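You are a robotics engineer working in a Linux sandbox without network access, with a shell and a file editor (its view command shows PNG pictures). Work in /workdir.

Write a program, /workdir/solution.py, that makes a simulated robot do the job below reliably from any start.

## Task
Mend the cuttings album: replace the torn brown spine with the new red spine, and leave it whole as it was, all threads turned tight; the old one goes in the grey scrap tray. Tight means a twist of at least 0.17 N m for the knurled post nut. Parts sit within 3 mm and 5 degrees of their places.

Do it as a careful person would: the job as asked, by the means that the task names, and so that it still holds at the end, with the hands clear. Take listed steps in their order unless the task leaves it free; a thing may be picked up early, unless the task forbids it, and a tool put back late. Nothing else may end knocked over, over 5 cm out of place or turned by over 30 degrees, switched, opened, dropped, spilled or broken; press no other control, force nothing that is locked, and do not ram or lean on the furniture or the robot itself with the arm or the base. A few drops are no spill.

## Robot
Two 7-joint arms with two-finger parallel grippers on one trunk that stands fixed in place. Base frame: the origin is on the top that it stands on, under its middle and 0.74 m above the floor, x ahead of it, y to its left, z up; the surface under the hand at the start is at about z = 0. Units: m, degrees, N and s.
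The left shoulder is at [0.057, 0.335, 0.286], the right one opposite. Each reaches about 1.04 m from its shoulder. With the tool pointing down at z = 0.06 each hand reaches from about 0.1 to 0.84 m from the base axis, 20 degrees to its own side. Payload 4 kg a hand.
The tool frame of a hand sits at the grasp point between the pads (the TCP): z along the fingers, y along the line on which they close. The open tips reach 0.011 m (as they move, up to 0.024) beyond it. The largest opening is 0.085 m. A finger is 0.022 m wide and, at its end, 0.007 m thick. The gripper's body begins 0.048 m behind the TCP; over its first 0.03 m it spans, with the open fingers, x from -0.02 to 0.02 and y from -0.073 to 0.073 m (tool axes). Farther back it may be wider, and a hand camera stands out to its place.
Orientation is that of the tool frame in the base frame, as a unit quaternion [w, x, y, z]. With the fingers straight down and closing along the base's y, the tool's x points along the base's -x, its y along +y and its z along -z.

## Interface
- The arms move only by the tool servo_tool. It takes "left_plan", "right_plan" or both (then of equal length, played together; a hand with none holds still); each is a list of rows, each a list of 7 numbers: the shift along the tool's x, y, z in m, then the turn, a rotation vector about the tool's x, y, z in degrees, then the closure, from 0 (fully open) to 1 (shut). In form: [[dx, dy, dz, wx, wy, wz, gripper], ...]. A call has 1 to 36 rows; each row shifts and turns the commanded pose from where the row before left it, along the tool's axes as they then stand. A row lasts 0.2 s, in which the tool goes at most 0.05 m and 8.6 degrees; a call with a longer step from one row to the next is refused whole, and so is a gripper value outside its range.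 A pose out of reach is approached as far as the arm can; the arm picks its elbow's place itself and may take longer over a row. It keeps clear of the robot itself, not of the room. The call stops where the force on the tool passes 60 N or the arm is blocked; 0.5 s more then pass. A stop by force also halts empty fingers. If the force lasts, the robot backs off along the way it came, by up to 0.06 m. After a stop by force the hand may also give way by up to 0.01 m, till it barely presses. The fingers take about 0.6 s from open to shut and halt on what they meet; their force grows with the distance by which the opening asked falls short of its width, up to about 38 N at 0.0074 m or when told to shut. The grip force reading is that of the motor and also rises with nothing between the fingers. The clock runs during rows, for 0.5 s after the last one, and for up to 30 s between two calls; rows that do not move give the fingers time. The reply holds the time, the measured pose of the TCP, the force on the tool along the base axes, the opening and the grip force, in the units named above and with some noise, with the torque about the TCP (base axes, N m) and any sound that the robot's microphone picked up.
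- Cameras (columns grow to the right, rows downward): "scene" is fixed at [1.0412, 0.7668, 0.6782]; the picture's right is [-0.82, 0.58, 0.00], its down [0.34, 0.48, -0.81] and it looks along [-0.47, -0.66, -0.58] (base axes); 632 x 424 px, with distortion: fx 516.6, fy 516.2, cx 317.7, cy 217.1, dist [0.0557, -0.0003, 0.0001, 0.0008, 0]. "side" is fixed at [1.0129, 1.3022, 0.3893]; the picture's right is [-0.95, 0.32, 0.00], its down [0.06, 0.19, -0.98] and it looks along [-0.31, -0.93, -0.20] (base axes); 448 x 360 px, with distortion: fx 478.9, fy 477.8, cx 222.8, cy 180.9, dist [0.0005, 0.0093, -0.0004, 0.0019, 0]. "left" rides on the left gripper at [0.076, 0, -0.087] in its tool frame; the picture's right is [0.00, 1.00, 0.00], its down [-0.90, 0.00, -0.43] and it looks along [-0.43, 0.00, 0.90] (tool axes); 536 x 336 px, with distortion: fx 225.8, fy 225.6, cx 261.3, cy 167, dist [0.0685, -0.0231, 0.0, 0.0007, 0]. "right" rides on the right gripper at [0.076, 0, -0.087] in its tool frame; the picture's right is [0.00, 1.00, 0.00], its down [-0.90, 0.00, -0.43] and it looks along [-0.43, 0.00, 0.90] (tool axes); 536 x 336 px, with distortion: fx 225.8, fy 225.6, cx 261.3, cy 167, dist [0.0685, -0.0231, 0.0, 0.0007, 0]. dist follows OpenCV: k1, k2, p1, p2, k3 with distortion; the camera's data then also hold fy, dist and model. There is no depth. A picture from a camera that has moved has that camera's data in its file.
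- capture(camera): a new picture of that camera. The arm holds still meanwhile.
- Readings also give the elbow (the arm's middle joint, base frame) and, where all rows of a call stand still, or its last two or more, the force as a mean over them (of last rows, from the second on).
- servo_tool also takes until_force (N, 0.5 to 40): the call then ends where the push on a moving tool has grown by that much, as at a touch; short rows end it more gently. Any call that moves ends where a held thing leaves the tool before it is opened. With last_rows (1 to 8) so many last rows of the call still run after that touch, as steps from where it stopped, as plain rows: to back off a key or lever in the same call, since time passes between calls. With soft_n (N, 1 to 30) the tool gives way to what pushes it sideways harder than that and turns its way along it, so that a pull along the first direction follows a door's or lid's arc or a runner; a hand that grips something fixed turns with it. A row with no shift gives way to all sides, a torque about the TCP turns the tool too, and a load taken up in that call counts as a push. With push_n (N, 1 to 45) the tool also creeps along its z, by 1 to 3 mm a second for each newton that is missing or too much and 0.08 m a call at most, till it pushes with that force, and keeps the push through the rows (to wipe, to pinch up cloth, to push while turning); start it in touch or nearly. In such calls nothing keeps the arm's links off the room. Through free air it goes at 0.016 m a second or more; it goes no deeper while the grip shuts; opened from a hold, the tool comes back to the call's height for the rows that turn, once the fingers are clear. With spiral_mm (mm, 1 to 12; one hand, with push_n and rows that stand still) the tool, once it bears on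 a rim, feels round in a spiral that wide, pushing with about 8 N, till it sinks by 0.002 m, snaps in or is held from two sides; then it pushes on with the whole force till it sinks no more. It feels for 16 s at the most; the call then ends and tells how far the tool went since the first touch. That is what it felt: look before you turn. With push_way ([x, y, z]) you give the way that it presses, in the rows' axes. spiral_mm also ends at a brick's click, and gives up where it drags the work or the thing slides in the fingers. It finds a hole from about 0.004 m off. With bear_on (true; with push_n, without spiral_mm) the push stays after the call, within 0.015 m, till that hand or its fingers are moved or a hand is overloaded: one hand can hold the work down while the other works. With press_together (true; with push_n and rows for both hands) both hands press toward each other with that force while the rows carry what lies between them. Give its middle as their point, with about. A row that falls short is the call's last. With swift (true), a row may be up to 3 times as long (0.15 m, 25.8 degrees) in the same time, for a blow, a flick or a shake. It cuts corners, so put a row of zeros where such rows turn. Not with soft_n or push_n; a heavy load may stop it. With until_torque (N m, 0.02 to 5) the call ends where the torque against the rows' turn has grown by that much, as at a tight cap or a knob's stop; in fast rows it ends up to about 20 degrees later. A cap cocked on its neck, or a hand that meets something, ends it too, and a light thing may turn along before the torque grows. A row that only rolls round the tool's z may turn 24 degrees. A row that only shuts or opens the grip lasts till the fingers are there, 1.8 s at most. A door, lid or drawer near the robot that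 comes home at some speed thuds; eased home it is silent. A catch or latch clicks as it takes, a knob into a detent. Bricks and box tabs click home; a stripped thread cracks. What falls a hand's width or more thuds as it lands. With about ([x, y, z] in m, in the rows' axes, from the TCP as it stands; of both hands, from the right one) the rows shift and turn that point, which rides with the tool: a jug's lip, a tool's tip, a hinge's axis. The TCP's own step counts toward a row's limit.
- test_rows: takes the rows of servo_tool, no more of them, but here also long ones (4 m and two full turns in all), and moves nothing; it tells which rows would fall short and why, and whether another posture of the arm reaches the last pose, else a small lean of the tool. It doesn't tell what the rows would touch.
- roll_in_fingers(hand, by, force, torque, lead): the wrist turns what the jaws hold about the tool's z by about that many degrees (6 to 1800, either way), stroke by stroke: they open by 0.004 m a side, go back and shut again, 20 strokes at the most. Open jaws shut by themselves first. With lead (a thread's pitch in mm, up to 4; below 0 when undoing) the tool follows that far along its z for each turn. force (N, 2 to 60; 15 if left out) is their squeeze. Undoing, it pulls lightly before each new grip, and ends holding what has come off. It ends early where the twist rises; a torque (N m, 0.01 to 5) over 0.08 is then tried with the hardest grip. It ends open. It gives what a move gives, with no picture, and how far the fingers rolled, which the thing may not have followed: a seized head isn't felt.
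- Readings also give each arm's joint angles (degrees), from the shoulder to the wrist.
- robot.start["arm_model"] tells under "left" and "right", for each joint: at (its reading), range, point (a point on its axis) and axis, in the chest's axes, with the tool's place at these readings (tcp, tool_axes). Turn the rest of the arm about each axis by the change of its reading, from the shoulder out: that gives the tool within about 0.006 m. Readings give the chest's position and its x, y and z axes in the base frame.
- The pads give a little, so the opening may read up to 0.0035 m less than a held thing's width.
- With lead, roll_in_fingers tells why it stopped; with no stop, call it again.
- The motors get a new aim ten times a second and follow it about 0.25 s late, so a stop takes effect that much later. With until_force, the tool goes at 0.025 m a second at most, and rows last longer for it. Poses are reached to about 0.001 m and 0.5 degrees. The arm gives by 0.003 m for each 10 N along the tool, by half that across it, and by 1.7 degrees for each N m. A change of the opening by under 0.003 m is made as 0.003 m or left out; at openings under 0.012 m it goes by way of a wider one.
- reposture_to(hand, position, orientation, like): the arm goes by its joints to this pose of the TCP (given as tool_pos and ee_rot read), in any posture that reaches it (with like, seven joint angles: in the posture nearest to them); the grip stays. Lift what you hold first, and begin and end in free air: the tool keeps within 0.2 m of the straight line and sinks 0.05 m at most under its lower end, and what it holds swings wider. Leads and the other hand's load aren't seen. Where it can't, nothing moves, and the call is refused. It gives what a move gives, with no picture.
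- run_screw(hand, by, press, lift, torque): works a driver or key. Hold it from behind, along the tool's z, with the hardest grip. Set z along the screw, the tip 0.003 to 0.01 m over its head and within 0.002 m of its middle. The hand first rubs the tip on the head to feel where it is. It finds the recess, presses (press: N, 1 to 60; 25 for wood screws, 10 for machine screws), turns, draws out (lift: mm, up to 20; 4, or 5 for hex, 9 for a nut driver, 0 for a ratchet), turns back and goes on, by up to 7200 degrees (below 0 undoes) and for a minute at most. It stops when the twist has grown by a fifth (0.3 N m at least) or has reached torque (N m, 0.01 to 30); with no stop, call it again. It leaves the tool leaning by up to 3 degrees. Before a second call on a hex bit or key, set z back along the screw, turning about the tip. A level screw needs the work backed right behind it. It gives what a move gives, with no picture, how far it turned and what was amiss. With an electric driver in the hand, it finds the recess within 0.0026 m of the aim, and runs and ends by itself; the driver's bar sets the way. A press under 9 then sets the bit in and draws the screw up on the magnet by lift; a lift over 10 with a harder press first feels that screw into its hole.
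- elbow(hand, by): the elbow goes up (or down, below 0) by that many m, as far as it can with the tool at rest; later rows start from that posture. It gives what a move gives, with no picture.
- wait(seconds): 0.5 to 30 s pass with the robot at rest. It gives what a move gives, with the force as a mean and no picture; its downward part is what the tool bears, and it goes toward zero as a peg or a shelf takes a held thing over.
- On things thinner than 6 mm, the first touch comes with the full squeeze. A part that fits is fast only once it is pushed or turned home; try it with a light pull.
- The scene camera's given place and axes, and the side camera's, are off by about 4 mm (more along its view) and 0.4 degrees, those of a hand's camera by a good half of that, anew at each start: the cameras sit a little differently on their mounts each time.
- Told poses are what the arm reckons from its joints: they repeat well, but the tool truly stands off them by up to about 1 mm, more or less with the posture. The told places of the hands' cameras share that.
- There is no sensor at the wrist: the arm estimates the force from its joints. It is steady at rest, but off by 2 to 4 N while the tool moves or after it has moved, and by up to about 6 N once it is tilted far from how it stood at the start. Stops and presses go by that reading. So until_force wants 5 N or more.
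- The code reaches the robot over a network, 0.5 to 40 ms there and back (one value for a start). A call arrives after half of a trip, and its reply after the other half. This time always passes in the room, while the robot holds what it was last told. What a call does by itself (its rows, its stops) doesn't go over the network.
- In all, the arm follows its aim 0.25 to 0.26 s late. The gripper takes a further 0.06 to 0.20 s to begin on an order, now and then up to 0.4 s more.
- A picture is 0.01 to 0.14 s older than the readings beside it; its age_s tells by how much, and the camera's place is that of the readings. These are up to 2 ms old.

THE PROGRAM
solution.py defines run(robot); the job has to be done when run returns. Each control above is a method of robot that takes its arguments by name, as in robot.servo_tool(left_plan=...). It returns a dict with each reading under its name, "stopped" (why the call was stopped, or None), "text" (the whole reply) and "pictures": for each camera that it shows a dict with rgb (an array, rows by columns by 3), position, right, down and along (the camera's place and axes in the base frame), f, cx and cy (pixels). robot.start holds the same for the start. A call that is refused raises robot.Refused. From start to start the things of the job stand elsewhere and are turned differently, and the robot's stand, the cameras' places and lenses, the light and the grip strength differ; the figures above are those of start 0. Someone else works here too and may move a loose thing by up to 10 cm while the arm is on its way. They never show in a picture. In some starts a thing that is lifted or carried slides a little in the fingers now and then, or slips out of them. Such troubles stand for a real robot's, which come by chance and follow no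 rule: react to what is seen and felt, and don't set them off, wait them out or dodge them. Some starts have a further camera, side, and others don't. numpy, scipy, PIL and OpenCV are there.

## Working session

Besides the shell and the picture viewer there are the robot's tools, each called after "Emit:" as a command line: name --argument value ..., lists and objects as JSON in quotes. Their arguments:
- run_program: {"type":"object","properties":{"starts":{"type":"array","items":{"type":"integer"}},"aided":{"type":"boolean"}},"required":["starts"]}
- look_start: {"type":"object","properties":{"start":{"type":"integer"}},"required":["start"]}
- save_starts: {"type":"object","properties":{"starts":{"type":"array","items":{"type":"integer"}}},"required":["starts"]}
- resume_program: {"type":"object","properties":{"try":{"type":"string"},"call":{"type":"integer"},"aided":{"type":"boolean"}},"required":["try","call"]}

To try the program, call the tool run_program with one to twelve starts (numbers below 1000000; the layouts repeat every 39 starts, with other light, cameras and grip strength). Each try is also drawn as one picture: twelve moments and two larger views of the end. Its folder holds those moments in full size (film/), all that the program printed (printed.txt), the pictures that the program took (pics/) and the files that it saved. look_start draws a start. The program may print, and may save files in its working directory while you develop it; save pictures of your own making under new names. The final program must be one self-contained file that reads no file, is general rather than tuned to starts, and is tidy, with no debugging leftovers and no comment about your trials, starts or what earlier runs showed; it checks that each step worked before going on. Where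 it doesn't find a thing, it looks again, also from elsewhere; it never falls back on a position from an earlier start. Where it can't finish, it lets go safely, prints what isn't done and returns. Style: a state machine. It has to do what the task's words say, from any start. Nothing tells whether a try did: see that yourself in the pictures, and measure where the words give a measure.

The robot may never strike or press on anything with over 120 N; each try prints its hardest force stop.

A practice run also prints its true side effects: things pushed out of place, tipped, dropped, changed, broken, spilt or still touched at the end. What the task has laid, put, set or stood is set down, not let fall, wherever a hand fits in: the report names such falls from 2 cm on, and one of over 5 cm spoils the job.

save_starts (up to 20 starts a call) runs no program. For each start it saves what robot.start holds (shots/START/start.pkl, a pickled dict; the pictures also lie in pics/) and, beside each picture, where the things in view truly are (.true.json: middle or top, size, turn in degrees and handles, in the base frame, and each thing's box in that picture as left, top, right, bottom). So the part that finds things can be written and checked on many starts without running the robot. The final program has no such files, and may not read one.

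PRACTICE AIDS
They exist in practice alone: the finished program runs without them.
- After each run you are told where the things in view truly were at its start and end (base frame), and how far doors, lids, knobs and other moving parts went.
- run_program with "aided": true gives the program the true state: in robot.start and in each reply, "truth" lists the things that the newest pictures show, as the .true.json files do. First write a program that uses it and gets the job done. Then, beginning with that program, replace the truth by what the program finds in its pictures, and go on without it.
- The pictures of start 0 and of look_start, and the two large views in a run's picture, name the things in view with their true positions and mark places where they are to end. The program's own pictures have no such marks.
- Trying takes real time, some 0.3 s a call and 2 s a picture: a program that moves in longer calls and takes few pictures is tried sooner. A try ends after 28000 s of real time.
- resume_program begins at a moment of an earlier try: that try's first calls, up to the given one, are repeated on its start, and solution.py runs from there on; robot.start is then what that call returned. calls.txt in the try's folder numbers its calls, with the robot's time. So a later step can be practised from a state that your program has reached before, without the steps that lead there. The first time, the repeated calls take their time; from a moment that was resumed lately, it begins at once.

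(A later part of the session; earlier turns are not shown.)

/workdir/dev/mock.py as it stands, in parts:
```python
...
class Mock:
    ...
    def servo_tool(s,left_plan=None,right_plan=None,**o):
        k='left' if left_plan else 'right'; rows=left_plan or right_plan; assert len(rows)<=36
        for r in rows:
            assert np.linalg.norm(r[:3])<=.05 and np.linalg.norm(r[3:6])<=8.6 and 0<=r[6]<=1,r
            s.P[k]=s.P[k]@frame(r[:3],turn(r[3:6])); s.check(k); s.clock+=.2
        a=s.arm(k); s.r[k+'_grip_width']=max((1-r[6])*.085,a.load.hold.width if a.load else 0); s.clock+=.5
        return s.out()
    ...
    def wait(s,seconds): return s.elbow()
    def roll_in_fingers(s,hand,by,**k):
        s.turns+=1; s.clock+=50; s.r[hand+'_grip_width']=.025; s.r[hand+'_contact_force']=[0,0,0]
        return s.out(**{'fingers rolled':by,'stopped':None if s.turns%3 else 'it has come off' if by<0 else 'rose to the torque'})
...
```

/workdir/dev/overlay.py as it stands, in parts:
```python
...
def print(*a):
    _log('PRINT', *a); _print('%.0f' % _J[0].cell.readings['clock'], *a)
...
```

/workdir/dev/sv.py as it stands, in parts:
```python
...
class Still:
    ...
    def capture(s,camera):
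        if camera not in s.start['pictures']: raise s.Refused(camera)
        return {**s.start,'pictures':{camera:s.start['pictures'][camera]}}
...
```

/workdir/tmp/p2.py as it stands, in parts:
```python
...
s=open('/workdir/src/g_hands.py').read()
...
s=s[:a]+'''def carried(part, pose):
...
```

```bash
cd /workdir && cat > solution.py <<'E'
import numpy as np
def run(robot):
    r = robot.roll_in_fingers(hand="left", by=1800, lead=1, force=15, torque=0.35)
    print([l for l in r["text"].split("\n") if not l.startswith(("right_", "chest"))])
    r = robot.servo_tool(left_plan=[[0, 0, 0, 0, 0, 0, 1]])
    r = robot.wait(seconds=1)
    base = r["left_torque"][2]
    print("shut", r["left_grip_width"], r["left_torque"], r["left_joint angles"][6])
    for i in range(30):
        robot.servo_tool(left_plan=[[0, 0, 0, 0, 0, 1.0, 1]])
        r = robot.wait(seconds=0.5)
        print(i + 1, "twist", round(r["left_torque"][2] - base, 3), "joint 7", r["left_joint angles"][6])
        if abs(r["left_torque"][2] - base) > 0.25:
            break
    robot.servo_tool(left_plan=[[0, 0, 0, 0, 0, 0, 0.5]])
    robot.servo_tool(left_plan=[[0, 0, -0.02, 0, 0, 0, 0.5]] * 4)
    robot.capture(camera="left")
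E
```

```text
(no output)
```

Emit:
resume_program --try "044_start2008" --call 477 --aided false

```text
start 2008: the program ran to its end; ended at 1234 s after 12 calls; force stops 0; side effects: none; picture: runs/045_start2008/film.png
truly, at the start (base frame, m): green album block middle [0.427, 0.178, 0.03], turned 79.0 degrees; new red spine middle [0.42, 0.493, 0.026], turned 91.0 degrees; packing strip middle [0.491, 0.166, 0.043], turned 79.0 degrees; brass clamp bar middle [0.491, 0.166, 0.05], turned 79.0 degrees; knurled post nut middle [0.478, 0.092, 0.059], turned 79.0 degrees; knurled post nut middle [0.505, 0.239, 0.059], turned 79.0 degrees; torn brown spine middle [0.493, 0.165, 0.023], turned 79.0 degrees; grey scrap tray top [0.507, -0.151, 0.004], turned 85.0 degrees; spine rest middle [0.418, 0.493, 0.018], turned 91.0 degrees; grey scrap tray middle [0.507, -0.151, 0.015], turned 85.0 degrees; album leaflet middle [0.187, 0.032, 0.133], turned 85.0 degrees; red patch lead middle [0.344, 0.65, 0.003]; small yellow t-shirt middle [0.252, -0.353, 0.043], its own corners (two of the hem, then the upper outer ends) [[0.315, -0.365, 0.007], [0.236, -0.378, 0.007], [0.228, -0.285, 0.026], [0.307, -0.41, 0.006]], the middle of its top edge [0.161, -0.299, 0.006], 15% lying open; small linen hamper middle [0.255, -0.352, 0.045], turned 90.0 degrees; white patch lead middle [0.344, 0.71, 0.003]; red patch plug middle [0.231, 0.633, 0.007], turned 90.0 degrees
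truly, at the end (base frame, m): green album block middle [0.426, 0.177, 0.03], turned 79.0 degrees; new red spine middle [0.493, 0.164, 0.023], turned 79.0 degrees; packing strip middle [0.491, 0.165, 0.043], turned 79.0 degrees; brass clamp bar middle [0.491, 0.164, 0.05], turned 79.0 degrees; knurled post nut middle [0.476, 0.091, 0.059], turned 89.0 degrees; knurled post nut middle [0.505, 0.238, 0.059], turned -57.0 degrees; torn brown spine middle [0.512, -0.152, 0.008], turned 85.0 degrees; grey scrap tray top [0.506, -0.151, 0.004], turned 85.0 degrees; grey scrap tray middle [0.506, -0.151, 0.015], turned 85.0 degrees; album leaflet middle [0.187, 0.032, 0.133], turned 85.0 degrees; small yellow t-shirt middle [0.252, -0.353, 0.043], its own corners (two of the hem, then the upper outer ends) [[0.315, -0.365, 0.007], [0.236, -0.378, 0.007], [0.228, -0.285, 0.026], [0.307, -0.41, 0.006]], the middle of its top edge [0.161, -0.299, 0.006], 15% lying open; small linen hamper middle [0.255, -0.352, 0.045], turned 90.0 degrees; head cover middle [0.455, 0.09, -0.249], turned 90.0 degrees; head block middle [0.455, 0.0, -0.252], turned 90.0 degrees; black recorder knob middle [0.462, 0.212, -0.252], turned 90.0 degrees; spine rest middle [0.418, 0.493, 0.018], turned 91.0 degrees
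['clock: 1224.0', 'left_tool_pos: [0.4766, 0.0904, 0.0789]', 'left_ee_rot: [0.002, -0.371, 0.929, -0.002]', 'left_contact_force: [2.5, 0.3, -0.7]', 'left_mean force: [2.47, 0.28, -0.62]', 'left_torque: [-0.22, 0.13, -0.03]', 'left_grip_width: 0.0373', 'left_grasp_force: 0.0', 'left_joint angles: [9.0, 43.6, -33.4, 96.9, 30.4, 48.5, 80.9]', 'left_elbow: [0.345, 0.291, 0.5928]', 'fingers rolled: 125.0', 'strokes: 3', 'stopped: the twist at the wrist rose to the torque asked for']
shut 0.0239 [-0.37, -0.02, 0.04] 80.9
1 twist 0.14 joint 7 81.4
2 twist 0.19 joint 7 82.1
3 twist 0.32 joint 7 83.0
```

```bash
cd /workdir && cat src/*.py > solution.py && md5sum solution.py bak/final_candidate_1.py && cat > dev/ends.py <<'E'
import sys,glob,cv2,numpy as np
tiles=[]
for d in sorted(glob.glob('/workdir/runs/%s_*'%sys.argv[1])):
    f=sorted(glob.glob(d+'/pics/*.png'),key=lambda p:int(p.split('/')[-1].split('_')[0]))[-1]
    im=cv2.resize(cv2.imread(f),(536,336))
    cv2.putText(im,d.split('start')[-1],(6,22),0,.7,(255,255,255),2); tiles.append(im)
while len(tiles)%3: tiles.append(np.zeros_like(tiles[0]))
cv2.imwrite('/workdir/tmp/ends_%s.png'%sys.argv[1],np.vstack([np.hstack(tiles[i:i+3]) for i in range(0,len(tiles),3)]))
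E
python dev/ends.py 044
```

```text
9dda287583fe4df640b28fe727eae144  solution.py
9dda287583fe4df640b28fe727eae144  bak/final_candidate_1.py
```

View /workdir/tmp/ends_044.png

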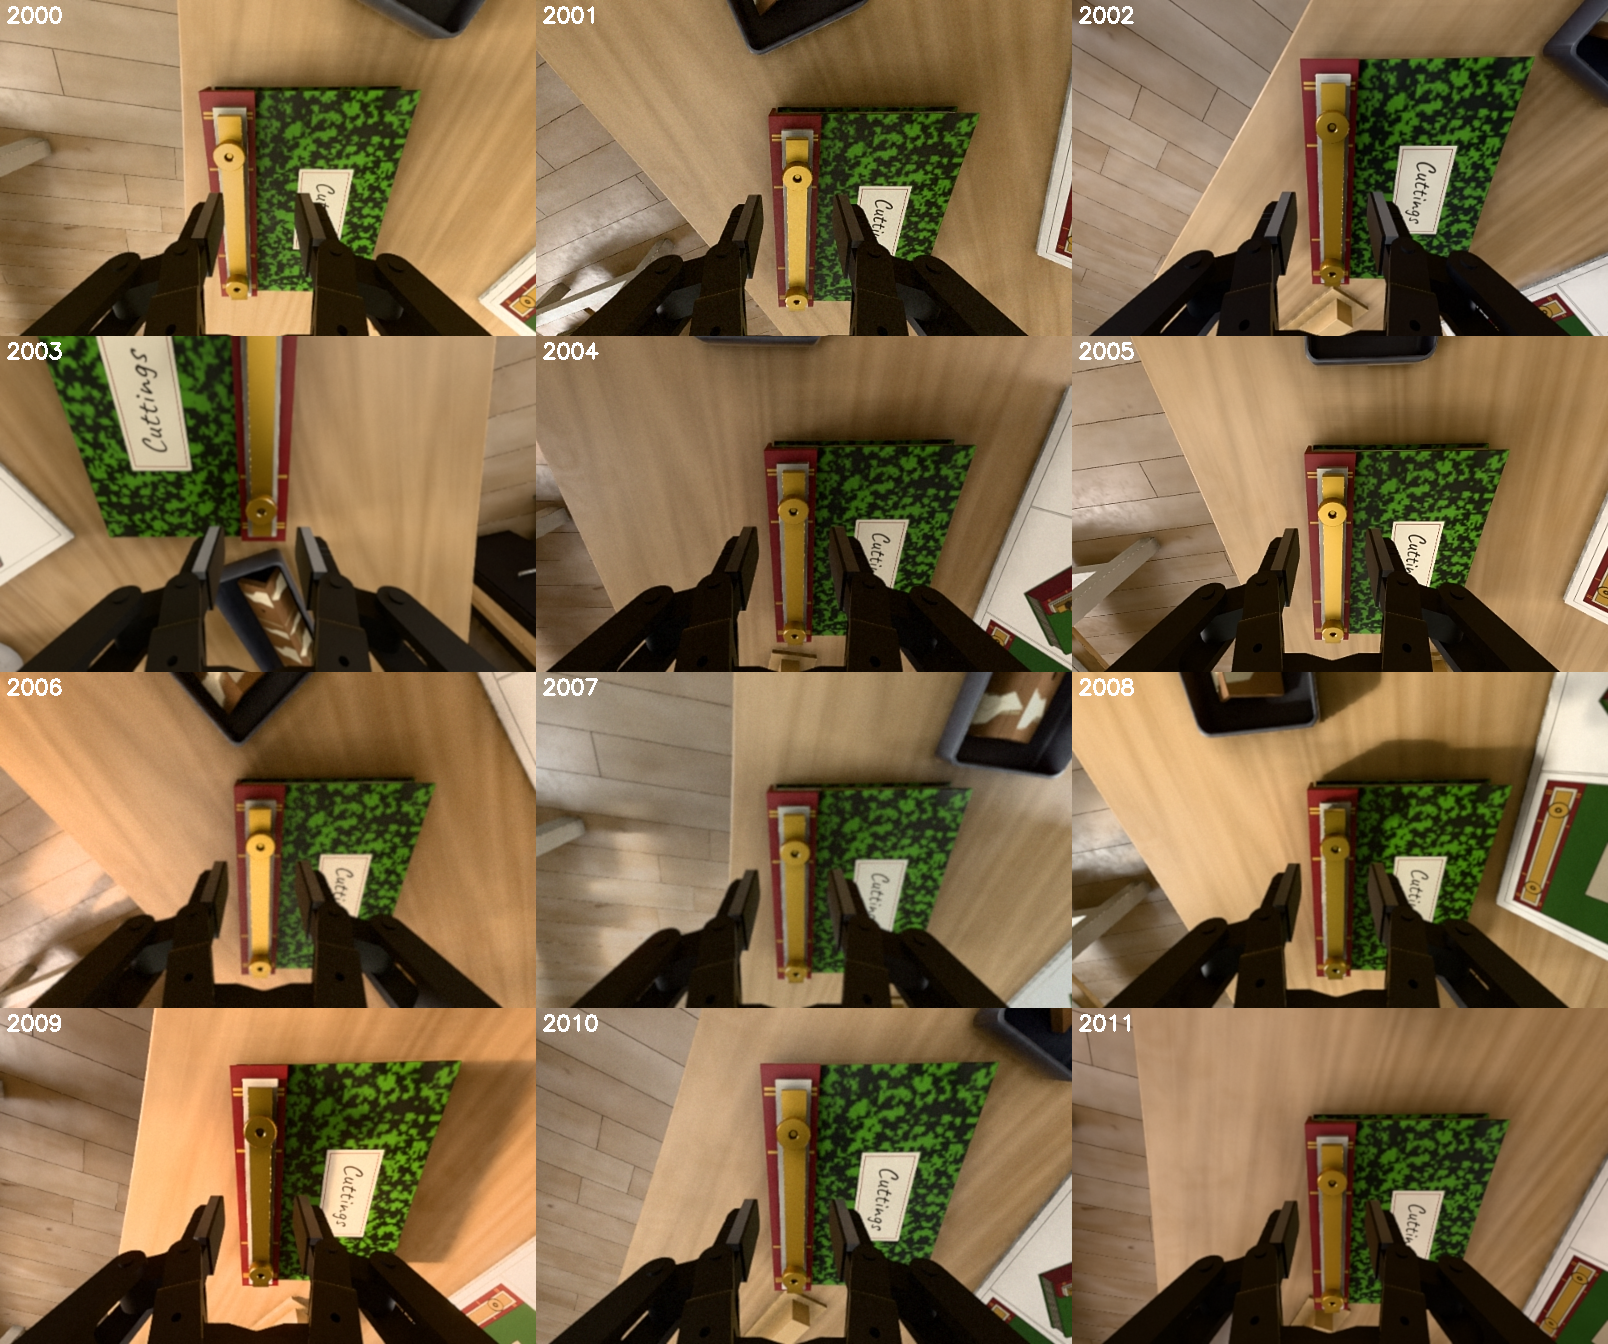

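Emit:
run_program --starts '[2012,2013,2014,2015,2016,2017,2018,2019,2020,2021,2022,2023]' --aided false

```text
start 2012: the program ran to its end; ended at 1558 s after 682 calls; force stops 0; side effects: none; picture: runs/046_start2012/film.png
truly, at the start (base frame, m): green album block middle [0.621, -0.099, 0.03], turned 83.0 degrees; new red spine middle [0.479, 0.249, 0.007], turned 104.0 degrees; packing strip middle [0.687, -0.106, 0.043], turned 83.0 degrees; brass clamp bar middle [0.687, -0.106, 0.05], turned 83.0 degrees; knurled post nut middle [0.678, -0.181, 0.059], turned 83.0 degrees; knurled post nut middle [0.695, -0.032, 0.059], turned 83.0 degrees; torn brown spine middle [0.688, -0.106, 0.023], turned 83.0 degrees; grey scrap tray top [0.508, -0.429, 0.004], turned 80.0 degrees; grey scrap tray middle [0.508, -0.429, 0.015], turned 80.0 degrees; small yellow t-shirt middle [0.302, -0.603, 0.043], its own corners (two of the hem, then the upper outer ends) [[0.365, -0.615, 0.007], [0.286, -0.627, 0.007], [0.279, -0.535, 0.026], [0.357, -0.66, 0.006]], the middle of its top edge [0.211, -0.549, 0.006], 15% lying open; spine rest middle [0.52, 0.238, 0.018], turned 104.0 degrees; small linen hamper middle [0.305, -0.602, 0.045], turned 90.0 degrees; album leaflet middle [0.26, -0.01, 0.133], turned 71.0 degrees
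truly, at the end (base frame, m): green album block middle [0.622, -0.1, 0.03], turned 83.0 degrees; new red spine middle [0.69, -0.107, 0.023], turned 83.0 degrees; packing strip middle [0.688, -0.107, 0.043], turned 83.0 degrees; brass clamp bar middle [0.688, -0.108, 0.05], turned 83.0 degrees; knurled post nut middle [0.679, -0.182, 0.059], turned -37.0 degrees; knurled post nut middle [0.696, -0.033, 0.059], turned -50.0 degrees; torn brown spine middle [0.514, -0.431, 0.008], turned 80.0 degrees; grey scrap tray top [0.508, -0.429, 0.004], turned 80.0 degrees; white patch lead middle [0.394, 0.46, 0.003]; white patch plug middle [0.281, 0.478, 0.007], turned 90.0 degrees; white patch plug middle [0.281, 0.444, 0.007], turned 90.0 degrees; red patch plug middle [0.281, 0.417, 0.007], turned 90.0 degrees; red patch lead middle [0.394, 0.4, 0.003]; red patch plug middle [0.281, 0.383, 0.007], turned 90.0 degrees; album leaflet middle [0.26, -0.01, 0.133], turned 71.0 degrees; grey scrap tray middle [0.508, -0.429, 0.015], turned 80.0 degrees
Trouble while fitting the red spine: the red spine slipped out of the fingers.
Trouble while fitting the red spine: the red spine slipped out of the fingers.
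Trouble while fitting the red spine: the red spine slipped out of the fingers.
The album is mended.

start 2013: the program ran to its end; ended at 1231 s after 529 calls; force stops 0; side effects: none; picture: runs/046_start2013/film.png
truly, at the start (base frame, m): green album block middle [0.584, 0.109, 0.03], turned 107.0 degrees; new red spine middle [0.474, 0.449, 0.026], turned 89.0 degrees; packing strip middle [0.648, 0.128, 0.043], turned 107.0 degrees; brass clamp bar middle [0.648, 0.128, 0.05], turned 107.0 degrees; knurled post nut middle [0.669, 0.056, 0.059], turned 107.0 degrees; knurled post nut middle [0.626, 0.2, 0.059], turned 107.0 degrees; torn brown spine middle [0.649, 0.128, 0.023], turned 107.0 degrees; grey scrap tray top [0.532, -0.209, 0.004], turned 79.0 degrees; spine rest middle [0.473, 0.449, 0.018], turned 89.0 degrees; grey scrap tray middle [0.532, -0.209, 0.015], turned 79.0 degrees; album leaflet middle [0.246, 0.033, 0.133], turned 74.0 degrees; small yellow t-shirt middle [0.302, -0.403, 0.043], its own corners (two of the hem, then the upper outer ends) [[0.365, -0.415, 0.007], [0.286, -0.427, 0.007], [0.279, -0.335, 0.026], [0.357, -0.46, 0.006]], the middle of its top edge [0.211, -0.349, 0.006], 15% lying open; red patch lead middle [0.394, 0.6, 0.003]; small linen hamper middle [0.305, -0.402, 0.045], turned 90.0 degrees; red patch plug middle [0.281, 0.583, 0.007], turned 90.0 degrees
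truly, at the end (base frame, m): green album block middle [0.583, 0.108, 0.03], turned 107.0 degrees; new red spine middle [0.648, 0.128, 0.023], turned 107.0 degrees; packing strip middle [0.646, 0.127, 0.043], turned 107.0 degrees; brass clamp bar middle [0.646, 0.127, 0.05], turned 107.0 degrees; knurled post nut middle [0.668, 0.055, 0.059], turned -16.0 degrees; knurled post nut middle [0.625, 0.199, 0.059], turned -15.0 degrees; torn brown spine middle [0.54, -0.212, 0.008], turned 80.0 degrees; grey scrap tray top [0.532, -0.209, 0.004], turned 79.0 degrees; small yellow t-shirt middle [0.302, -0.403, 0.043], its own corners (two of the hem, then the upper outer ends) [[0.365, -0.415, 0.007], [0.286, -0.427, 0.007], [0.279, -0.335, 0.026], [0.357, -0.46, 0.006]], the middle of its top edge [0.211, -0.349, 0.006], 15% lying open; small linen hamper middle [0.305, -0.402, 0.045], turned 90.0 degrees; spine rest middle [0.472, 0.449, 0.018], turned 89.0 degrees; red patch plug middle [0.281, 0.583, 0.007], turned 90.0 degrees; red patch lead middle [0.394, 0.6, 0.003]; red patch plug middle [0.281, 0.617, 0.007], turned 90.0 degrees; white patch plug middle [0.281, 0.644, 0.007], turned 90.0 degrees; white patch lead middle [0.394, 0.66, 0.003]
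The album is mended.

start 2014: the program ran to its end; ended at 1222 s after 509 calls; force stops 0; side effects: none; picture: runs/046_start2014/film.png
truly, at the start (base frame, m): green album block middle [0.317, 0.139, 0.03], turned 164.0 degrees; new red spine middle [0.009, 0.143, 0.026], turned 160.0 degrees; packing strip middle [0.335, 0.202, 0.043], turned 164.0 degrees; brass clamp bar middle [0.335, 0.202, 0.05], turned 164.0 degrees; knurled post nut middle [0.407, 0.182, 0.059], turned 164.0 degrees; knurled post nut middle [0.263, 0.223, 0.059], turned 164.0 degrees; torn brown spine middle [0.336, 0.204, 0.023], turned 164.0 degrees; grey scrap tray top [0.69, 0.194, 0.004], turned 165.0 degrees; album leaflet middle [0.427, -0.173, 0.133], turned 168.0 degrees; grey scrap tray middle [0.69, 0.194, 0.015], turned 165.0 degrees
truly, at the end (base frame, m): green album block middle [0.317, 0.139, 0.03], turned 164.0 degrees; new red spine middle [0.336, 0.205, 0.023], turned 164.0 degrees; packing strip middle [0.336, 0.203, 0.043], turned 164.0 degrees; brass clamp bar middle [0.335, 0.203, 0.05], turned 164.0 degrees; knurled post nut middle [0.407, 0.182, 0.059], turned 45.0 degrees; knurled post nut middle [0.263, 0.224, 0.059], turned 47.0 degrees; torn brown spine middle [0.693, 0.203, 0.008], turned 166.0 degrees; grey scrap tray top [0.69, 0.194, 0.004], turned 165.0 degrees; album leaflet middle [0.427, -0.173, 0.133], turned 168.0 degrees
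The album is mended.

start 2015: the program ran to its end; ended at 1254 s after 524 calls; force stops 0; side effects: none; picture: runs/046_start2015/film.png
truly, at the start (base frame, m): green album block middle [0.592, 0.131, 0.03], turned 73.0 degrees; new red spine middle [0.549, 0.492, 0.023], turned 99.0 degrees; packing strip middle [0.655, 0.111, 0.043], turned 73.0 degrees; brass clamp bar middle [0.655, 0.111, 0.05], turned 73.0 degrees; knurled post nut middle [0.632, 0.039, 0.059], turned 73.0 degrees; knurled post nut middle [0.677, 0.183, 0.059], turned 73.0 degrees; torn brown spine middle [0.656, 0.11, 0.023], turned 73.0 degrees; grey scrap tray top [0.535, -0.183, 0.004], turned 102.0 degrees; album leaflet middle [0.262, 0.148, 0.133], turned 93.0 degrees; grey scrap tray middle [0.535, -0.183, 0.015], turned 102.0 degrees; spine rest middle [0.479, 0.451, 0.018], turned 69.0 degrees; small yellow t-shirt middle [0.302, -0.403, 0.043], its own corners (two of the hem, then the upper outer ends) [[0.364, -0.415, 0.007], [0.285, -0.428, 0.007], [0.278, -0.335, 0.026], [0.357, -0.46, 0.006]], the middle of its top edge [0.211, -0.349, 0.006], 15% lying open; small linen hamper middle [0.305, -0.402, 0.045], turned 90.0 degrees
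truly, at the end (base frame, m): green album block middle [0.591, 0.13, 0.03], turned 73.0 degrees; new red spine middle [0.656, 0.11, 0.023], turned 73.0 degrees; packing strip middle [0.655, 0.11, 0.043], turned 73.0 degrees; brass clamp bar middle [0.654, 0.11, 0.05], turned 73.0 degrees; knurled post nut middle [0.632, 0.038, 0.059], turned -48.0 degrees; knurled post nut middle [0.677, 0.181, 0.059], turned -60.0 degrees; torn brown spine middle [0.544, -0.182, 0.008], turned 102.0 degrees; grey scrap tray top [0.535, -0.183, 0.004], turned 102.0 degrees; small yellow t-shirt middle [0.302, -0.403, 0.043], its own corners (two of the hem, then the upper outer ends) [[0.364, -0.415, 0.007], [0.285, -0.428, 0.007], [0.278, -0.335, 0.026], [0.357, -0.46, 0.006]], the middle of its top edge [0.211, -0.349, 0.006], 15% lying open; small linen hamper middle [0.305, -0.402, 0.045], turned 90.0 degrees; red patch plug middle [0.281, 0.583, 0.007], turned 90.0 degrees; spine rest middle [0.479, 0.451, 0.018], turned 69.0 degrees; red patch lead middle [0.394, 0.599, 0.003]; red patch plug middle [0.281, 0.617, 0.007], turned 90.0 degrees; white patch plug middle [0.281, 0.644, 0.007], turned 90.0 degrees; white patch lead middle [0.394, 0.66, 0.003]
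The album is mended.

start 2016: the program ran to its end; ended at 1306 s after 580 calls; force stops 0; side effects: none; picture: runs/046_start2016/film.png
truly, at the start (base frame, m): green album block middle [0.516, 0.115, 0.03], turned 106.0 degrees; new red spine middle [0.501, 0.44, 0.026], turned 122.0 degrees; packing strip middle [0.579, 0.133, 0.043], turned 106.0 degrees; brass clamp bar middle [0.579, 0.133, 0.05], turned 106.0 degrees; knurled post nut middle [0.599, 0.061, 0.059], turned 106.0 degrees; knurled post nut middle [0.559, 0.205, 0.059], turned 106.0 degrees; torn brown spine middle [0.581, 0.134, 0.023], turned 106.0 degrees; grey scrap tray top [0.558, -0.22, 0.004], turned 101.0 degrees; album leaflet middle [0.253, 0.088, 0.133], turned 88.0 degrees; grey scrap tray middle [0.558, -0.22, 0.015], turned 101.0 degrees; spine rest middle [0.5, 0.439, 0.018], turned 122.0 degrees; small yellow t-shirt middle [0.302, -0.403, 0.043], its own corners (two of the hem, then the upper outer ends) [[0.365, -0.415, 0.007], [0.286, -0.427, 0.007], [0.279, -0.335, 0.026], [0.357, -0.46, 0.006]], the middle of its top edge [0.211, -0.349, 0.006], 15% lying open; small linen hamper middle [0.305, -0.402, 0.045], turned 90.0 degrees
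truly, at the end (base frame, m): green album block middle [0.515, 0.114, 0.03], turned 106.0 degrees; new red spine middle [0.58, 0.132, 0.023], turned 105.0 degrees; packing strip middle [0.578, 0.131, 0.043], turned 106.0 degrees; brass clamp bar middle [0.578, 0.131, 0.05], turned 106.0 degrees; knurled post nut middle [0.598, 0.059, 0.059], turned -14.0 degrees; knurled post nut middle [0.558, 0.204, 0.059], turned 4.0 degrees; torn brown spine middle [0.564, -0.22, 0.008], turned 101.0 degrees; grey scrap tray top [0.558, -0.22, 0.004], turned 101.0 degrees; small yellow t-shirt middle [0.302, -0.403, 0.043], its own corners (two of the hem, then the upper outer ends) [[0.365, -0.415, 0.007], [0.286, -0.427, 0.007], [0.279, -0.335, 0.026], [0.357, -0.46, 0.006]], the middle of its top edge [0.211, -0.349, 0.006], 15% lying open; small linen hamper middle [0.305, -0.402, 0.045], turned 90.0 degrees; red patch plug middle [0.281, 0.583, 0.007], turned 90.0 degrees; red patch lead middle [0.394, 0.6, 0.003]; red patch plug middle [0.281, 0.617, 0.007], turned 90.0 degrees; spine rest middle [0.5, 0.439, 0.018], turned 122.0 degrees; white patch plug middle [0.281, 0.644, 0.007], turned 90.0 degrees; white patch lead middle [0.394, 0.66, 0.003]
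truly, parts that move: blue mailer right front ear turns from 90 (shut) to 0 (open) degrees: -0 at the start, -0 to -0 on the way, -0 at the end
Trouble while putting the packing strip back: the packing strip slipped out of the fingers.
The album is mended.

start 2017: the program ran to its end; ended at 1221 s after 519 calls; force stops 0; side effects: none; picture: runs/046_start2017/film.png
truly, at the start (base frame, m): green album block middle [0.604, 0.112, 0.03], turned 94.0 degrees; new red spine middle [0.483, 0.416, 0.026], turned 84.0 degrees; packing strip middle [0.67, 0.117, 0.043], turned 94.0 degrees; brass clamp bar middle [0.67, 0.117, 0.05], turned 94.0 degrees; knurled post nut middle [0.675, 0.042, 0.059], turned 94.0 degrees; knurled post nut middle [0.665, 0.192, 0.059], turned 94.0 degrees; torn brown spine middle [0.672, 0.117, 0.023], turned 94.0 degrees; grey scrap tray top [0.509, -0.188, 0.004], turned 86.0 degrees; grey scrap tray middle [0.509, -0.188, 0.015], turned 86.0 degrees; spine rest middle [0.47, 0.42, 0.018], turned 83.0 degrees; album leaflet middle [0.211, -0.021, 0.133], turned 102.0 degrees; small yellow t-shirt middle [0.302, -0.403, 0.043], its own corners (two of the hem, then the upper outer ends) [[0.365, -0.415, 0.007], [0.286, -0.427, 0.007], [0.279, -0.335, 0.026], [0.357, -0.46, 0.006]], the middle of its top edge [0.211, -0.349, 0.006], 15% lying open; small linen hamper middle [0.305, -0.402, 0.045], turned 90.0 degrees; red patch lead middle [0.394, 0.6, 0.003]
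truly, at the end (base frame, m): green album block middle [0.604, 0.111, 0.03], turned 94.0 degrees; new red spine middle [0.671, 0.115, 0.023], turned 93.0 degrees; packing strip middle [0.67, 0.115, 0.043], turned 94.0 degrees; brass clamp bar middle [0.67, 0.115, 0.05], turned 94.0 degrees; knurled post nut middle [0.675, 0.041, 0.059], turned -43.0 degrees; knurled post nut middle [0.665, 0.19, 0.059], turned -25.0 degrees; torn brown spine middle [0.518, -0.19, 0.008], turned 86.0 degrees; grey scrap tray top [0.509, -0.188, 0.004], turned 86.0 degrees; small yellow t-shirt middle [0.302, -0.403, 0.043], its own corners (two of the hem, then the upper outer ends) [[0.365, -0.415, 0.007], [0.286, -0.427, 0.007], [0.279, -0.335, 0.026], [0.357, -0.46, 0.006]], the middle of its top edge [0.211, -0.349, 0.006], 15% lying open; small linen hamper middle [0.305, -0.402, 0.045], turned 90.0 degrees; red patch plug middle [0.281, 0.583, 0.007], turned 90.0 degrees; red patch lead middle [0.394, 0.6, 0.003]; spine rest middle [0.47, 0.42, 0.018], turned 83.0 degrees; red patch plug middle [0.281, 0.617, 0.007], turned 90.0 degrees; white patch plug middle [0.281, 0.644, 0.007], turned 90.0 degrees; white patch lead middle [0.394, 0.66, 0.003]
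Trouble while taking the packing strip off: the packing strip slipped out of the fingers.
The album is mended.

start 2018: the program ran to its end; ended at 1305 s after 585 calls; force stops 0; side effects: none; picture: runs/046_start2018/film.png
truly, at the start (base frame, m): green album block middle [0.459, 0.018, 0.03], turned 65.0 degrees; new red spine middle [0.535, 0.31, 0.004], turned 74.0 degrees; packing strip middle [0.519, -0.009, 0.043], turned 65.0 degrees; brass clamp bar middle [0.519, -0.009, 0.05], turned 65.0 degrees; knurled post nut middle [0.487, -0.077, 0.059], turned 65.0 degrees; knurled post nut middle [0.55, 0.059, 0.059], turned 65.0 degrees; torn brown spine middle [0.52, -0.01, 0.023], turned 65.0 degrees; grey scrap tray top [0.441, -0.345, 0.004], turned 91.0 degrees; grey scrap tray middle [0.441, -0.345, 0.015], turned 91.0 degrees; album leaflet middle [0.192, 0.049, 0.133], turned 91.0 degrees; spine rest middle [0.414, 0.317, 0.018], turned 98.0 degrees; small yellow t-shirt middle [0.252, -0.503, 0.043], its own corners (two of the hem, then the upper outer ends) [[0.314, -0.515, 0.007], [0.235, -0.528, 0.007], [0.228, -0.435, 0.026], [0.307, -0.56, 0.006]], the middle of its top edge [0.161, -0.449, 0.006], 15% lying open
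truly, at the end (base frame, m): green album block middle [0.458, 0.018, 0.03], turned 65.0 degrees; new red spine middle [0.52, -0.01, 0.023], turned 65.0 degrees; packing strip middle [0.518, -0.009, 0.043], turned 65.0 degrees; brass clamp bar middle [0.518, -0.009, 0.05], turned 65.0 degrees; knurled post nut middle [0.487, -0.078, 0.059], turned -106.0 degrees; knurled post nut middle [0.55, 0.058, 0.059], turned -70.0 degrees; torn brown spine middle [0.447, -0.344, 0.008], turned 91.0 degrees; grey scrap tray top [0.441, -0.345, 0.004], turned 91.0 degrees; red patch lead middle [0.344, 0.499, 0.003]; white patch lead middle [0.344, 0.56, 0.003]; red patch plug middle [0.231, 0.517, 0.007], turned 90.0 degrees; red patch plug middle [0.231, 0.483, 0.007], turned 90.0 degrees; white patch plug middle [0.231, 0.544, 0.007], turned 90.0 degrees; white patch plug middle [0.231, 0.578, 0.007], turned 90.0 degrees; grey scrap tray middle [0.441, -0.345, 0.015], turned 91.0 degrees; small yellow t-shirt middle [0.252, -0.503, 0.043], its own corners (two of the hem, then the upper outer ends) [[0.314, -0.515, 0.007], [0.235, -0.528, 0.007], [0.228, -0.435, 0.026], [0.307, -0.56, 0.006]], the middle of its top edge [0.161, -0.449, 0.006], 15% lying open
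The album is mended.

start 2019: the program ran to its end; ended at 1265 s after 560 calls; force stops 0; side effects: none; picture: runs/046_start2019/film.png
truly, at the start (base frame, m): green album block middle [0.594, -0.071, 0.03], turned 105.0 degrees; new red spine middle [0.566, 0.226, 0.023], turned 48.0 degrees; packing strip middle [0.658, -0.054, 0.043], turned 105.0 degrees; brass clamp bar middle [0.658, -0.054, 0.05], turned 105.0 degrees; knurled post nut middle [0.678, -0.126, 0.059], turned 105.0 degrees; knurled post nut middle [0.638, 0.019, 0.059], turned 105.0 degrees; torn brown spine middle [0.66, -0.053, 0.023], turned 105.0 degrees; grey scrap tray top [0.516, -0.383, 0.004], turned 93.0 degrees; album leaflet middle [0.259, -0.019, 0.133], turned 72.0 degrees; grey scrap tray middle [0.516, -0.383, 0.015], turned 93.0 degrees; spine rest middle [0.516, 0.223, 0.018], turned 67.0 degrees
truly, at the end (base frame, m): green album block middle [0.595, -0.071, 0.03], turned 105.0 degrees; new red spine middle [0.66, -0.053, 0.023], turned 105.0 degrees; packing strip middle [0.658, -0.053, 0.043], turned 105.0 degrees; brass clamp bar middle [0.658, -0.054, 0.05], turned 105.0 degrees; knurled post nut middle [0.678, -0.126, 0.059], turned -30.0 degrees; knurled post nut middle [0.639, 0.019, 0.059], turned -13.0 degrees; torn brown spine middle [0.521, -0.383, 0.008], turned 94.0 degrees; grey scrap tray top [0.516, -0.383, 0.004], turned 93.0 degrees; white patch lead middle [0.394, 0.46, 0.003]; white patch plug middle [0.281, 0.478, 0.007], turned 90.0 degrees; white patch plug middle [0.281, 0.444, 0.007], turned 90.0 degrees; red patch plug middle [0.281, 0.417, 0.007], turned 90.0 degrees; red patch lead middle [0.394, 0.4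, 0.003]; red patch plug middle [0.281, 0.383, 0.007], turned 90.0 degrees; album leaflet middle [0.259, -0.019, 0.133], turned 72.0 degrees; grey scrap tray middle [0.516, -0.383, 0.015], turned 93.0 degrees
The album is mended.

start 2020: the program ran to its end; ended at 739 s after 312 calls; force stops 0; side effects: none; picture: runs/046_start2020/film.png
truly, at the start (base frame, m): green album block middle [0.571, -0.074, 0.03], turned 117.0 degrees; new red spine middle [0.562, 0.261, 0.007], turned -84.0 degrees; packing strip middle [0.63, -0.044, 0.043], turned 117.0 degrees; brass clamp bar middle [0.63, -0.044, 0.05], turned 117.0 degrees; knurled post nut middle [0.665, -0.111, 0.059], turned 117.0 degrees; knurled post nut middle [0.596, 0.023, 0.059], turned 117.0 degrees; torn brown spine middle [0.632, -0.043, 0.023], turned 117.0 degrees; grey scrap tray top [0.519, -0.421, 0.004], turned 92.0 degrees; spine rest middle [0.516, 0.245, 0.018], turned 95.0 degrees; album leaflet middle [0.219, -0.035, 0.133], turned 102.0 degrees; grey scrap tray middle [0.519, -0.421, 0.015], turned 92.0 degrees; small yellow t-shirt middle [0.302, -0.603, 0.043], its own corners (two of the hem, then the upper outer ends) [[0.364, -0.615, 0.007], [0.285, -0.628, 0.007], [0.278, -0.535, 0.026], [0.357, -0.66, 0.006]], the middle of its top edge [0.211, -0.549, 0.006], 15% lying open
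truly, at the end (base frame, m): green album block middle [0.572, -0.074, 0.03], turned 117.0 degrees; new red spine middle [0.562, 0.261, 0.007], turned -84.0 degrees; packing strip middle [0.575, -0.072, 0.035], turned 117.0 degrees; brass clamp bar middle [0.514, -0.104, 0.036], turned 117.0 degrees; knurled post nut middle [0.586, -0.163, 0.037], turned 132.0 degrees; knurled post nut middle [0.506, -0.011, 0.037], turned 118.0 degrees; torn brown spine middle [0.527, -0.421, 0.008], turned 93.0 degrees; grey scrap tray top [0.519, -0.421, 0.004], turned 92.0 degrees; spine rest middle [0.516, 0.245, 0.018], turned 95.0 degrees; red patch lead middle [0.394, 0.399, 0.003]; album leaflet middle [0.219, -0.035, 0.133], turned 102.0 degrees; white patch lead middle [0.394, 0.46, 0.003]; red patch plug middle [0.281, 0.383, 0.007], turned 90.0 degrees; red patch plug middle [0.281, 0.417, 0.007], turned 90.0 degrees; grey scrap tray middle [0.519, -0.421, 0.015], turned 92.0 degrees; white patch plug middle [0.281, 0.444, 0.007], turned 90.0 degrees
Trouble while fitting the red spine: the left arm did not get through: it fell short.
Trouble while clearing the hand after trouble: the left arm did not get through: it fell short.
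Trouble while clearing the hand after trouble: the left arm did not get through: it fell short.
Trouble while clearing the hand after trouble: the left arm did not get through: it fell short.
Trouble while clearing the hand after trouble: the left arm did not get through: it fell short.
Trouble while clearing the hand after trouble: the left arm did not get through: it fell short.
Trouble while fitting the red spine: the left arm did not get through: it fell short.
Trouble while clearing the hand after trouble: the left arm did not get through: it fell short.
Trouble while clearing the hand after trouble: the left arm did not get through: it fell short.
Not done: fitting the red spine; putting the packing strip back; putting the clamp bar back; turning the post nuts tight; checking the finished album.
Trouble while leaving the rest undone: the left arm did not get through: it fell short.

start 2021: the program ran to its end; ended at 1472 s after 738 calls; force stops 0; side effects: none; picture: runs/046_start2021/film.png
truly, at the start (base frame, m): green album block middle [0.613, 0.039, 0.03], turned 91.0 degrees; new red spine middle [0.506, 0.313, 0.026], turned 97.0 degrees; packing strip middle [0.679, 0.04, 0.043], turned 91.0 degrees; brass clamp bar middle [0.679, 0.04, 0.05], turned 91.0 degrees; knurled post nut middle [0.68, -0.035, 0.059], turned 91.0 degrees; knurled post nut middle [0.678, 0.115, 0.059], turned 91.0 degrees; torn brown spine middle [0.681, 0.04, 0.023], turned 91.0 degrees; grey scrap tray top [0.496, -0.304, 0.004], turned 91.0 degrees; grey scrap tray middle [0.496, -0.304, 0.015], turned 91.0 degrees; spine rest middle [0.504, 0.313, 0.018], turned 97.0 degrees; album leaflet middle [0.193, -0.033, 0.133], turned 100.0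 degrees; small yellow t-shirt middle [0.302, -0.503, 0.043], its own corners (two of the hem, then the upper outer ends) [[0.365, -0.515, 0.007], [0.286, -0.527, 0.007], [0.279, -0.435, 0.026], [0.357, -0.56, 0.006]], the middle of its top edge [0.211, -0.449, 0.006], 15% lying open; small linen hamper middle [0.305, -0.502, 0.045], turned 90.0 degrees; red patch lead middle [0.394, 0.5, 0.003]; red patch plug middle [0.281, 0.483, 0.007], turned 90.0 degrees; red patch plug middle [0.281, 0.517, 0.007], turned 90.0 degrees
truly, at the end (base frame, m): green album block middle [0.613, 0.039, 0.03], turned 90.0 degrees; new red spine middle [0.681, 0.038, 0.023], turned 90.0 degrees; packing strip middle [0.679, 0.039, 0.043], turned 90.0 degrees; brass clamp bar middle [0.679, 0.039, 0.05], turned 90.0 degrees; knurled post nut middle [0.679, -0.036, 0.059], turned -45.0 degrees; knurled post nut middle [0.679, 0.114, 0.059], turned -29.0 degrees; torn brown spine middle [0.501, -0.303, 0.008], turned 92.0 degrees; grey scrap tray top [0.496, -0.304, 0.004], turned 91.0 degrees; red patch lead middle [0.394, 0.5, 0.003]; red patch plug middle [0.281, 0.517, 0.007], turned 90.0 degrees; red patch plug middle [0.281, 0.483, 0.007], turned 90.0 degrees; white patch plug middle [0.281, 0.544, 0.007], turned 90.0 degrees; white patch lead middle [0.394, 0.56, 0.003]; white patch plug middle [0.281, 0.578, 0.007], turned 90.0 degrees; small yellow t-shirt middle [0.302, -0.503, 0.043], its own corners (two of the hem, then the upper outer ends) [[0.365, -0.515, 0.007], [0.286, -0.527, 0.007], [0.279, -0.435, 0.026], [0.357, -0.56, 0.006]], the middle of its top edge [0.211, -0.449, 0.006], 15% lying open; album leaflet middle [0.193, -0.033, 0.133], turned 100.0 degrees
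Trouble while putting the packing strip back: the packing strip slipped out of the fingers.
Trouble while putting the packing strip back: the packing strip does not go over the posts.
The album is mended.

start 2022: the program ran to its end; ended at 1279 s after 532 calls; force stops 0; side effects: none; picture: runs/046_start2022/film.png
truly, at the start (base frame, m): green album block middle [0.503, 0.017, 0.03], turned 66.0 degrees; new red spine middle [0.534, 0.411, 0.007], turned -90.0 degrees; packing strip middle [0.563, -0.01, 0.043], turned 66.0 degrees; brass clamp bar middle [0.563, -0.01, 0.05], turned 66.0 degrees; knurled post nut middle [0.533, -0.079, 0.059], turned 66.0 degrees; knurled post nut middle [0.594, 0.058, 0.059], turned 66.0 degrees; torn brown spine middle [0.565, -0.011, 0.023], turned 66.0 degrees; grey scrap tray top [0.511, -0.323, 0.004], turned 82.0 degrees; grey scrap tray middle [0.511, -0.323, 0.015], turned 82.0 degrees; album leaflet middle [0.184, -0.04, 0.133], turned 94.0 degrees; small yellow t-shirt middle [0.302, -0.503, 0.043], its own corners (two of the hem, then the upper outer ends) [[0.365, -0.515, 0.007], [0.286, -0.527, 0.007], [0.279, -0.435, 0.026], [0.357, -0.56, 0.006]], the middle of its top edge [0.211, -0.449, 0.006], 15% lying open; small linen hamper middle [0.305, -0.502, 0.045], turned 90.0 degrees; spine rest middle [0.479, 0.326, 0.018], turned 85.0 degrees
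truly, at the end (base frame, m): green album block middle [0.504, 0.016, 0.03], turned 65.0 degrees; new red spine middle [0.566, -0.012, 0.023], turned 65.0 degrees; packing strip middle [0.564, -0.011, 0.043], turned 65.0 degrees; brass clamp bar middle [0.564, -0.011, 0.05], turned 65.0 degrees; knurled post nut middle [0.533, -0.08, 0.059], turned -57.0 degrees; knurled post nut middle [0.595, 0.057, 0.059], turned -54.0 degrees; torn brown spine middle [0.52, -0.325, 0.008], turned 82.0 degrees; grey scrap tray top [0.511, -0.323, 0.004], turned 82.0 degrees; red patch lead middle [0.394, 0.5, 0.003]; red patch plug middle [0.281, 0.483, 0.007], turned 90.0 degrees; red patch plug middle [0.281, 0.517, 0.007], turned 90.0 degrees; white patch plug middle [0.281, 0.544, 0.007], turned 90.0 degrees; white patch lead middle [0.394, 0.56, 0.003]; white patch plug middle [0.281, 0.578, 0.007], turned 90.0 degrees; small yellow t-shirt middle [0.302, -0.503, 0.043], its own corners (two of the hem, then the upper outer ends) [[0.365, -0.515, 0.007], [0.286, -0.527, 0.007], [0.279, -0.435, 0.026], [0.357, -0.56, 0.006]], the middle of its top edge [0.211, -0.449, 0.006], 15% lying open; album leaflet middle [0.184, -0.04, 0.133], turned 94.0 degrees
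The album is mended.

start 2023: the program ran to its end; ended at 1333 s after 615 calls; force stops 0; side effects: none; picture: runs/046_start2023/film.png
truly, at the start (base frame, m): green album block middle [0.572, 0.038, 0.03], turned 88.0 degrees; new red spine middle [0.611, 0.335, 0.007], turned -88.0 degrees; packing strip middle [0.638, 0.036, 0.043], turned 88.0 degrees; brass clamp bar middle [0.638, 0.036, 0.05], turned 88.0 degrees; knurled post nut middle [0.635, -0.039, 0.059], turned 88.0 degrees; knurled post nut middle [0.641, 0.111, 0.059], turned 88.0 degrees; torn brown spine middle [0.64, 0.036, 0.023], turned 88.0 degrees; grey scrap tray top [0.546, -0.311, 0.004], turned 85.0 degrees; album leaflet middle [0.243, 0.001, 0.133], turned 71.0 degrees; spine rest middle [0.511, 0.347, 0.018], turned 68.0 degrees; grey scrap tray middle [0.546, -0.311, 0.015], turned 85.0 degrees; small yellow t-shirt middle [0.302, -0.503, 0.043], its own corners (two of the hem, then the upper outer ends) [[0.365, -0.515, 0.007], [0.286, -0.527, 0.007], [0.279, -0.435, 0.026], [0.357, -0.56, 0.006]], the middle of its top edge [0.211, -0.449, 0.006], 15% lying open; small linen hamper middle [0.305, -0.502, 0.045], turned 90.0 degrees
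truly, at the end (base frame, m): green album block middle [0.573, 0.038, 0.03], turned 89.0 degrees; new red spine middle [0.641, 0.036, 0.023], turned 89.0 degrees; packing strip middle [0.641, 0.037, 0.06], turned 89.0 degrees; brass clamp bar middle [0.508, 0.04, 0.036], turned 89.0 degrees; knurled post nut middle [0.541, -0.045, 0.037], turned 73.0 degrees; knurled post nut middle [0.546, 0.124, 0.037], turned 88.0 degrees; torn brown spine middle [0.556, -0.312, 0.008], turned 85.0 degrees; grey scrap tray top [0.546, -0.311, 0.004], turned 85.0 degrees; spine rest middle [0.511, 0.347, 0.018], turned 69.0 degrees; small yellow t-shirt middle [0.302, -0.503, 0.043], its own corners (two of the hem, then the upper outer ends) [[0.365, -0.515, 0.007], [0.286, -0.527, 0.007], [0.279, -0.435, 0.026], [0.357, -0.56, 0.006]], the middle of its top edge [0.211, -0.449, 0.006], 15% lying open; small linen hamper middle [0.305, -0.502, 0.045], turned 90.0 degrees; album leaflet middle [0.243, 0.001, 0.133], turned 71.0 degrees; grey scrap tray middle [0.546, -0.311, 0.015], turned 85.0 degrees
Trouble while taking the post nuts off: the post nut slipped out of the fingers.
Trouble while putting the packing strip back: the packing strip slipped out of the fingers.
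Trouble while putting the packing strip back: the left arm did not get through: it fell short.
Trouble while putting the packing strip back: the left arm did not get through: it fell short.
Trouble while putting the packing strip back: the left arm did not get through: it fell short.
Trouble while putting the packing strip back: the left arm did not get through: it fell short.
Trouble while putting the packing strip back: the left arm did not get through: it fell short.
Trouble while putting the packing strip back: the left arm did not get through: it fell short.
Trouble while putting the packing strip back: the left arm did not get through: it fell short.
Trouble while putting the packing strip back: the left arm did not get through: it fell short.
Not done: putting the packing strip back; putting the clamp bar back; turning the post nuts tight; checking the finished album.
Trouble while leaving the rest undone: the left arm did not get through: it fell short.
```

```bash
cd /workdir && md5sum solution.py && tail -45 runs/046_start2020/calls.txt && ls runs/046_start2020/pics | tail -12 && cat runs/046_start2020/pics/$(ls runs/046_start2020/pics | grep json | tail -1)
```

```text
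9dda287583fe4df640b28fe727eae144  solution.py
268 690.6 s servo_tool
269 691.3 s servo_tool
270 692.1 s servo_tool
271 692.8 s servo_tool
272 693.5 s servo_tool
273 694.2 s servo_tool
274 694.9 s servo_tool
275 695.6 s servo_tool
276 696.4 s servo_tool
277 697.1 s servo_tool
278 697.8 s servo_tool
279 699.7 s servo_tool
280 701.2 s elbow
281 702.9 s servo_tool
282 704.4 s servo_tool
283 705.6 s elbow
284 706.9 s servo_tool
285 707.6 s servo_tool
286 709.0 s servo_tool
287 710.3 s elbow
288 710.3 s capture
289 711.9 s servo_tool
290 713.2 s servo_tool
291 714.6 s servo_tool
292 715.8 s elbow
293 716.8 s servo_tool
294 716.8 s capture
295 718.3 s servo_tool
296 719.4 s servo_tool
297 721.1 s servo_tool
298 723.0 s servo_tool
299 724.8 s servo_tool
300 726.5 s servo_tool
301 727.6 s elbow
302 730.4 s servo_tool
303 731.2 s elbow
304 732.5 s servo_tool
305 732.5 s capture
306 733.8 s servo_tool
307 734.5 s servo_tool
308 735.6 s servo_tool
309 736.3 s servo_tool
310 737.1 s servo_tool
311 737.8 s servo_tool
312 738.5 s servo_tool
281_left.json
281_left.png
286_left.json
286_left.png
292_left.json
292_left.png
316_left.json
316_left.png
322_left.json
322_left.png
334_left.json
334_left.png
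{"position": [0.6236, 0.311, 0.1444], "right": [0.7297, 0.0608, -0.681], "down": [0.5332, -0.674, 0.5113], "along": [-0.4279, -0.7362, -0.5242], "f": 225.8, "cx": 261.3, "cy": 167.0, "fy": 225.6, "dist": [0.0685, -0.0231, 0.0, 0.0007, 0], "model": "radial", "age_s": 0.023}
```

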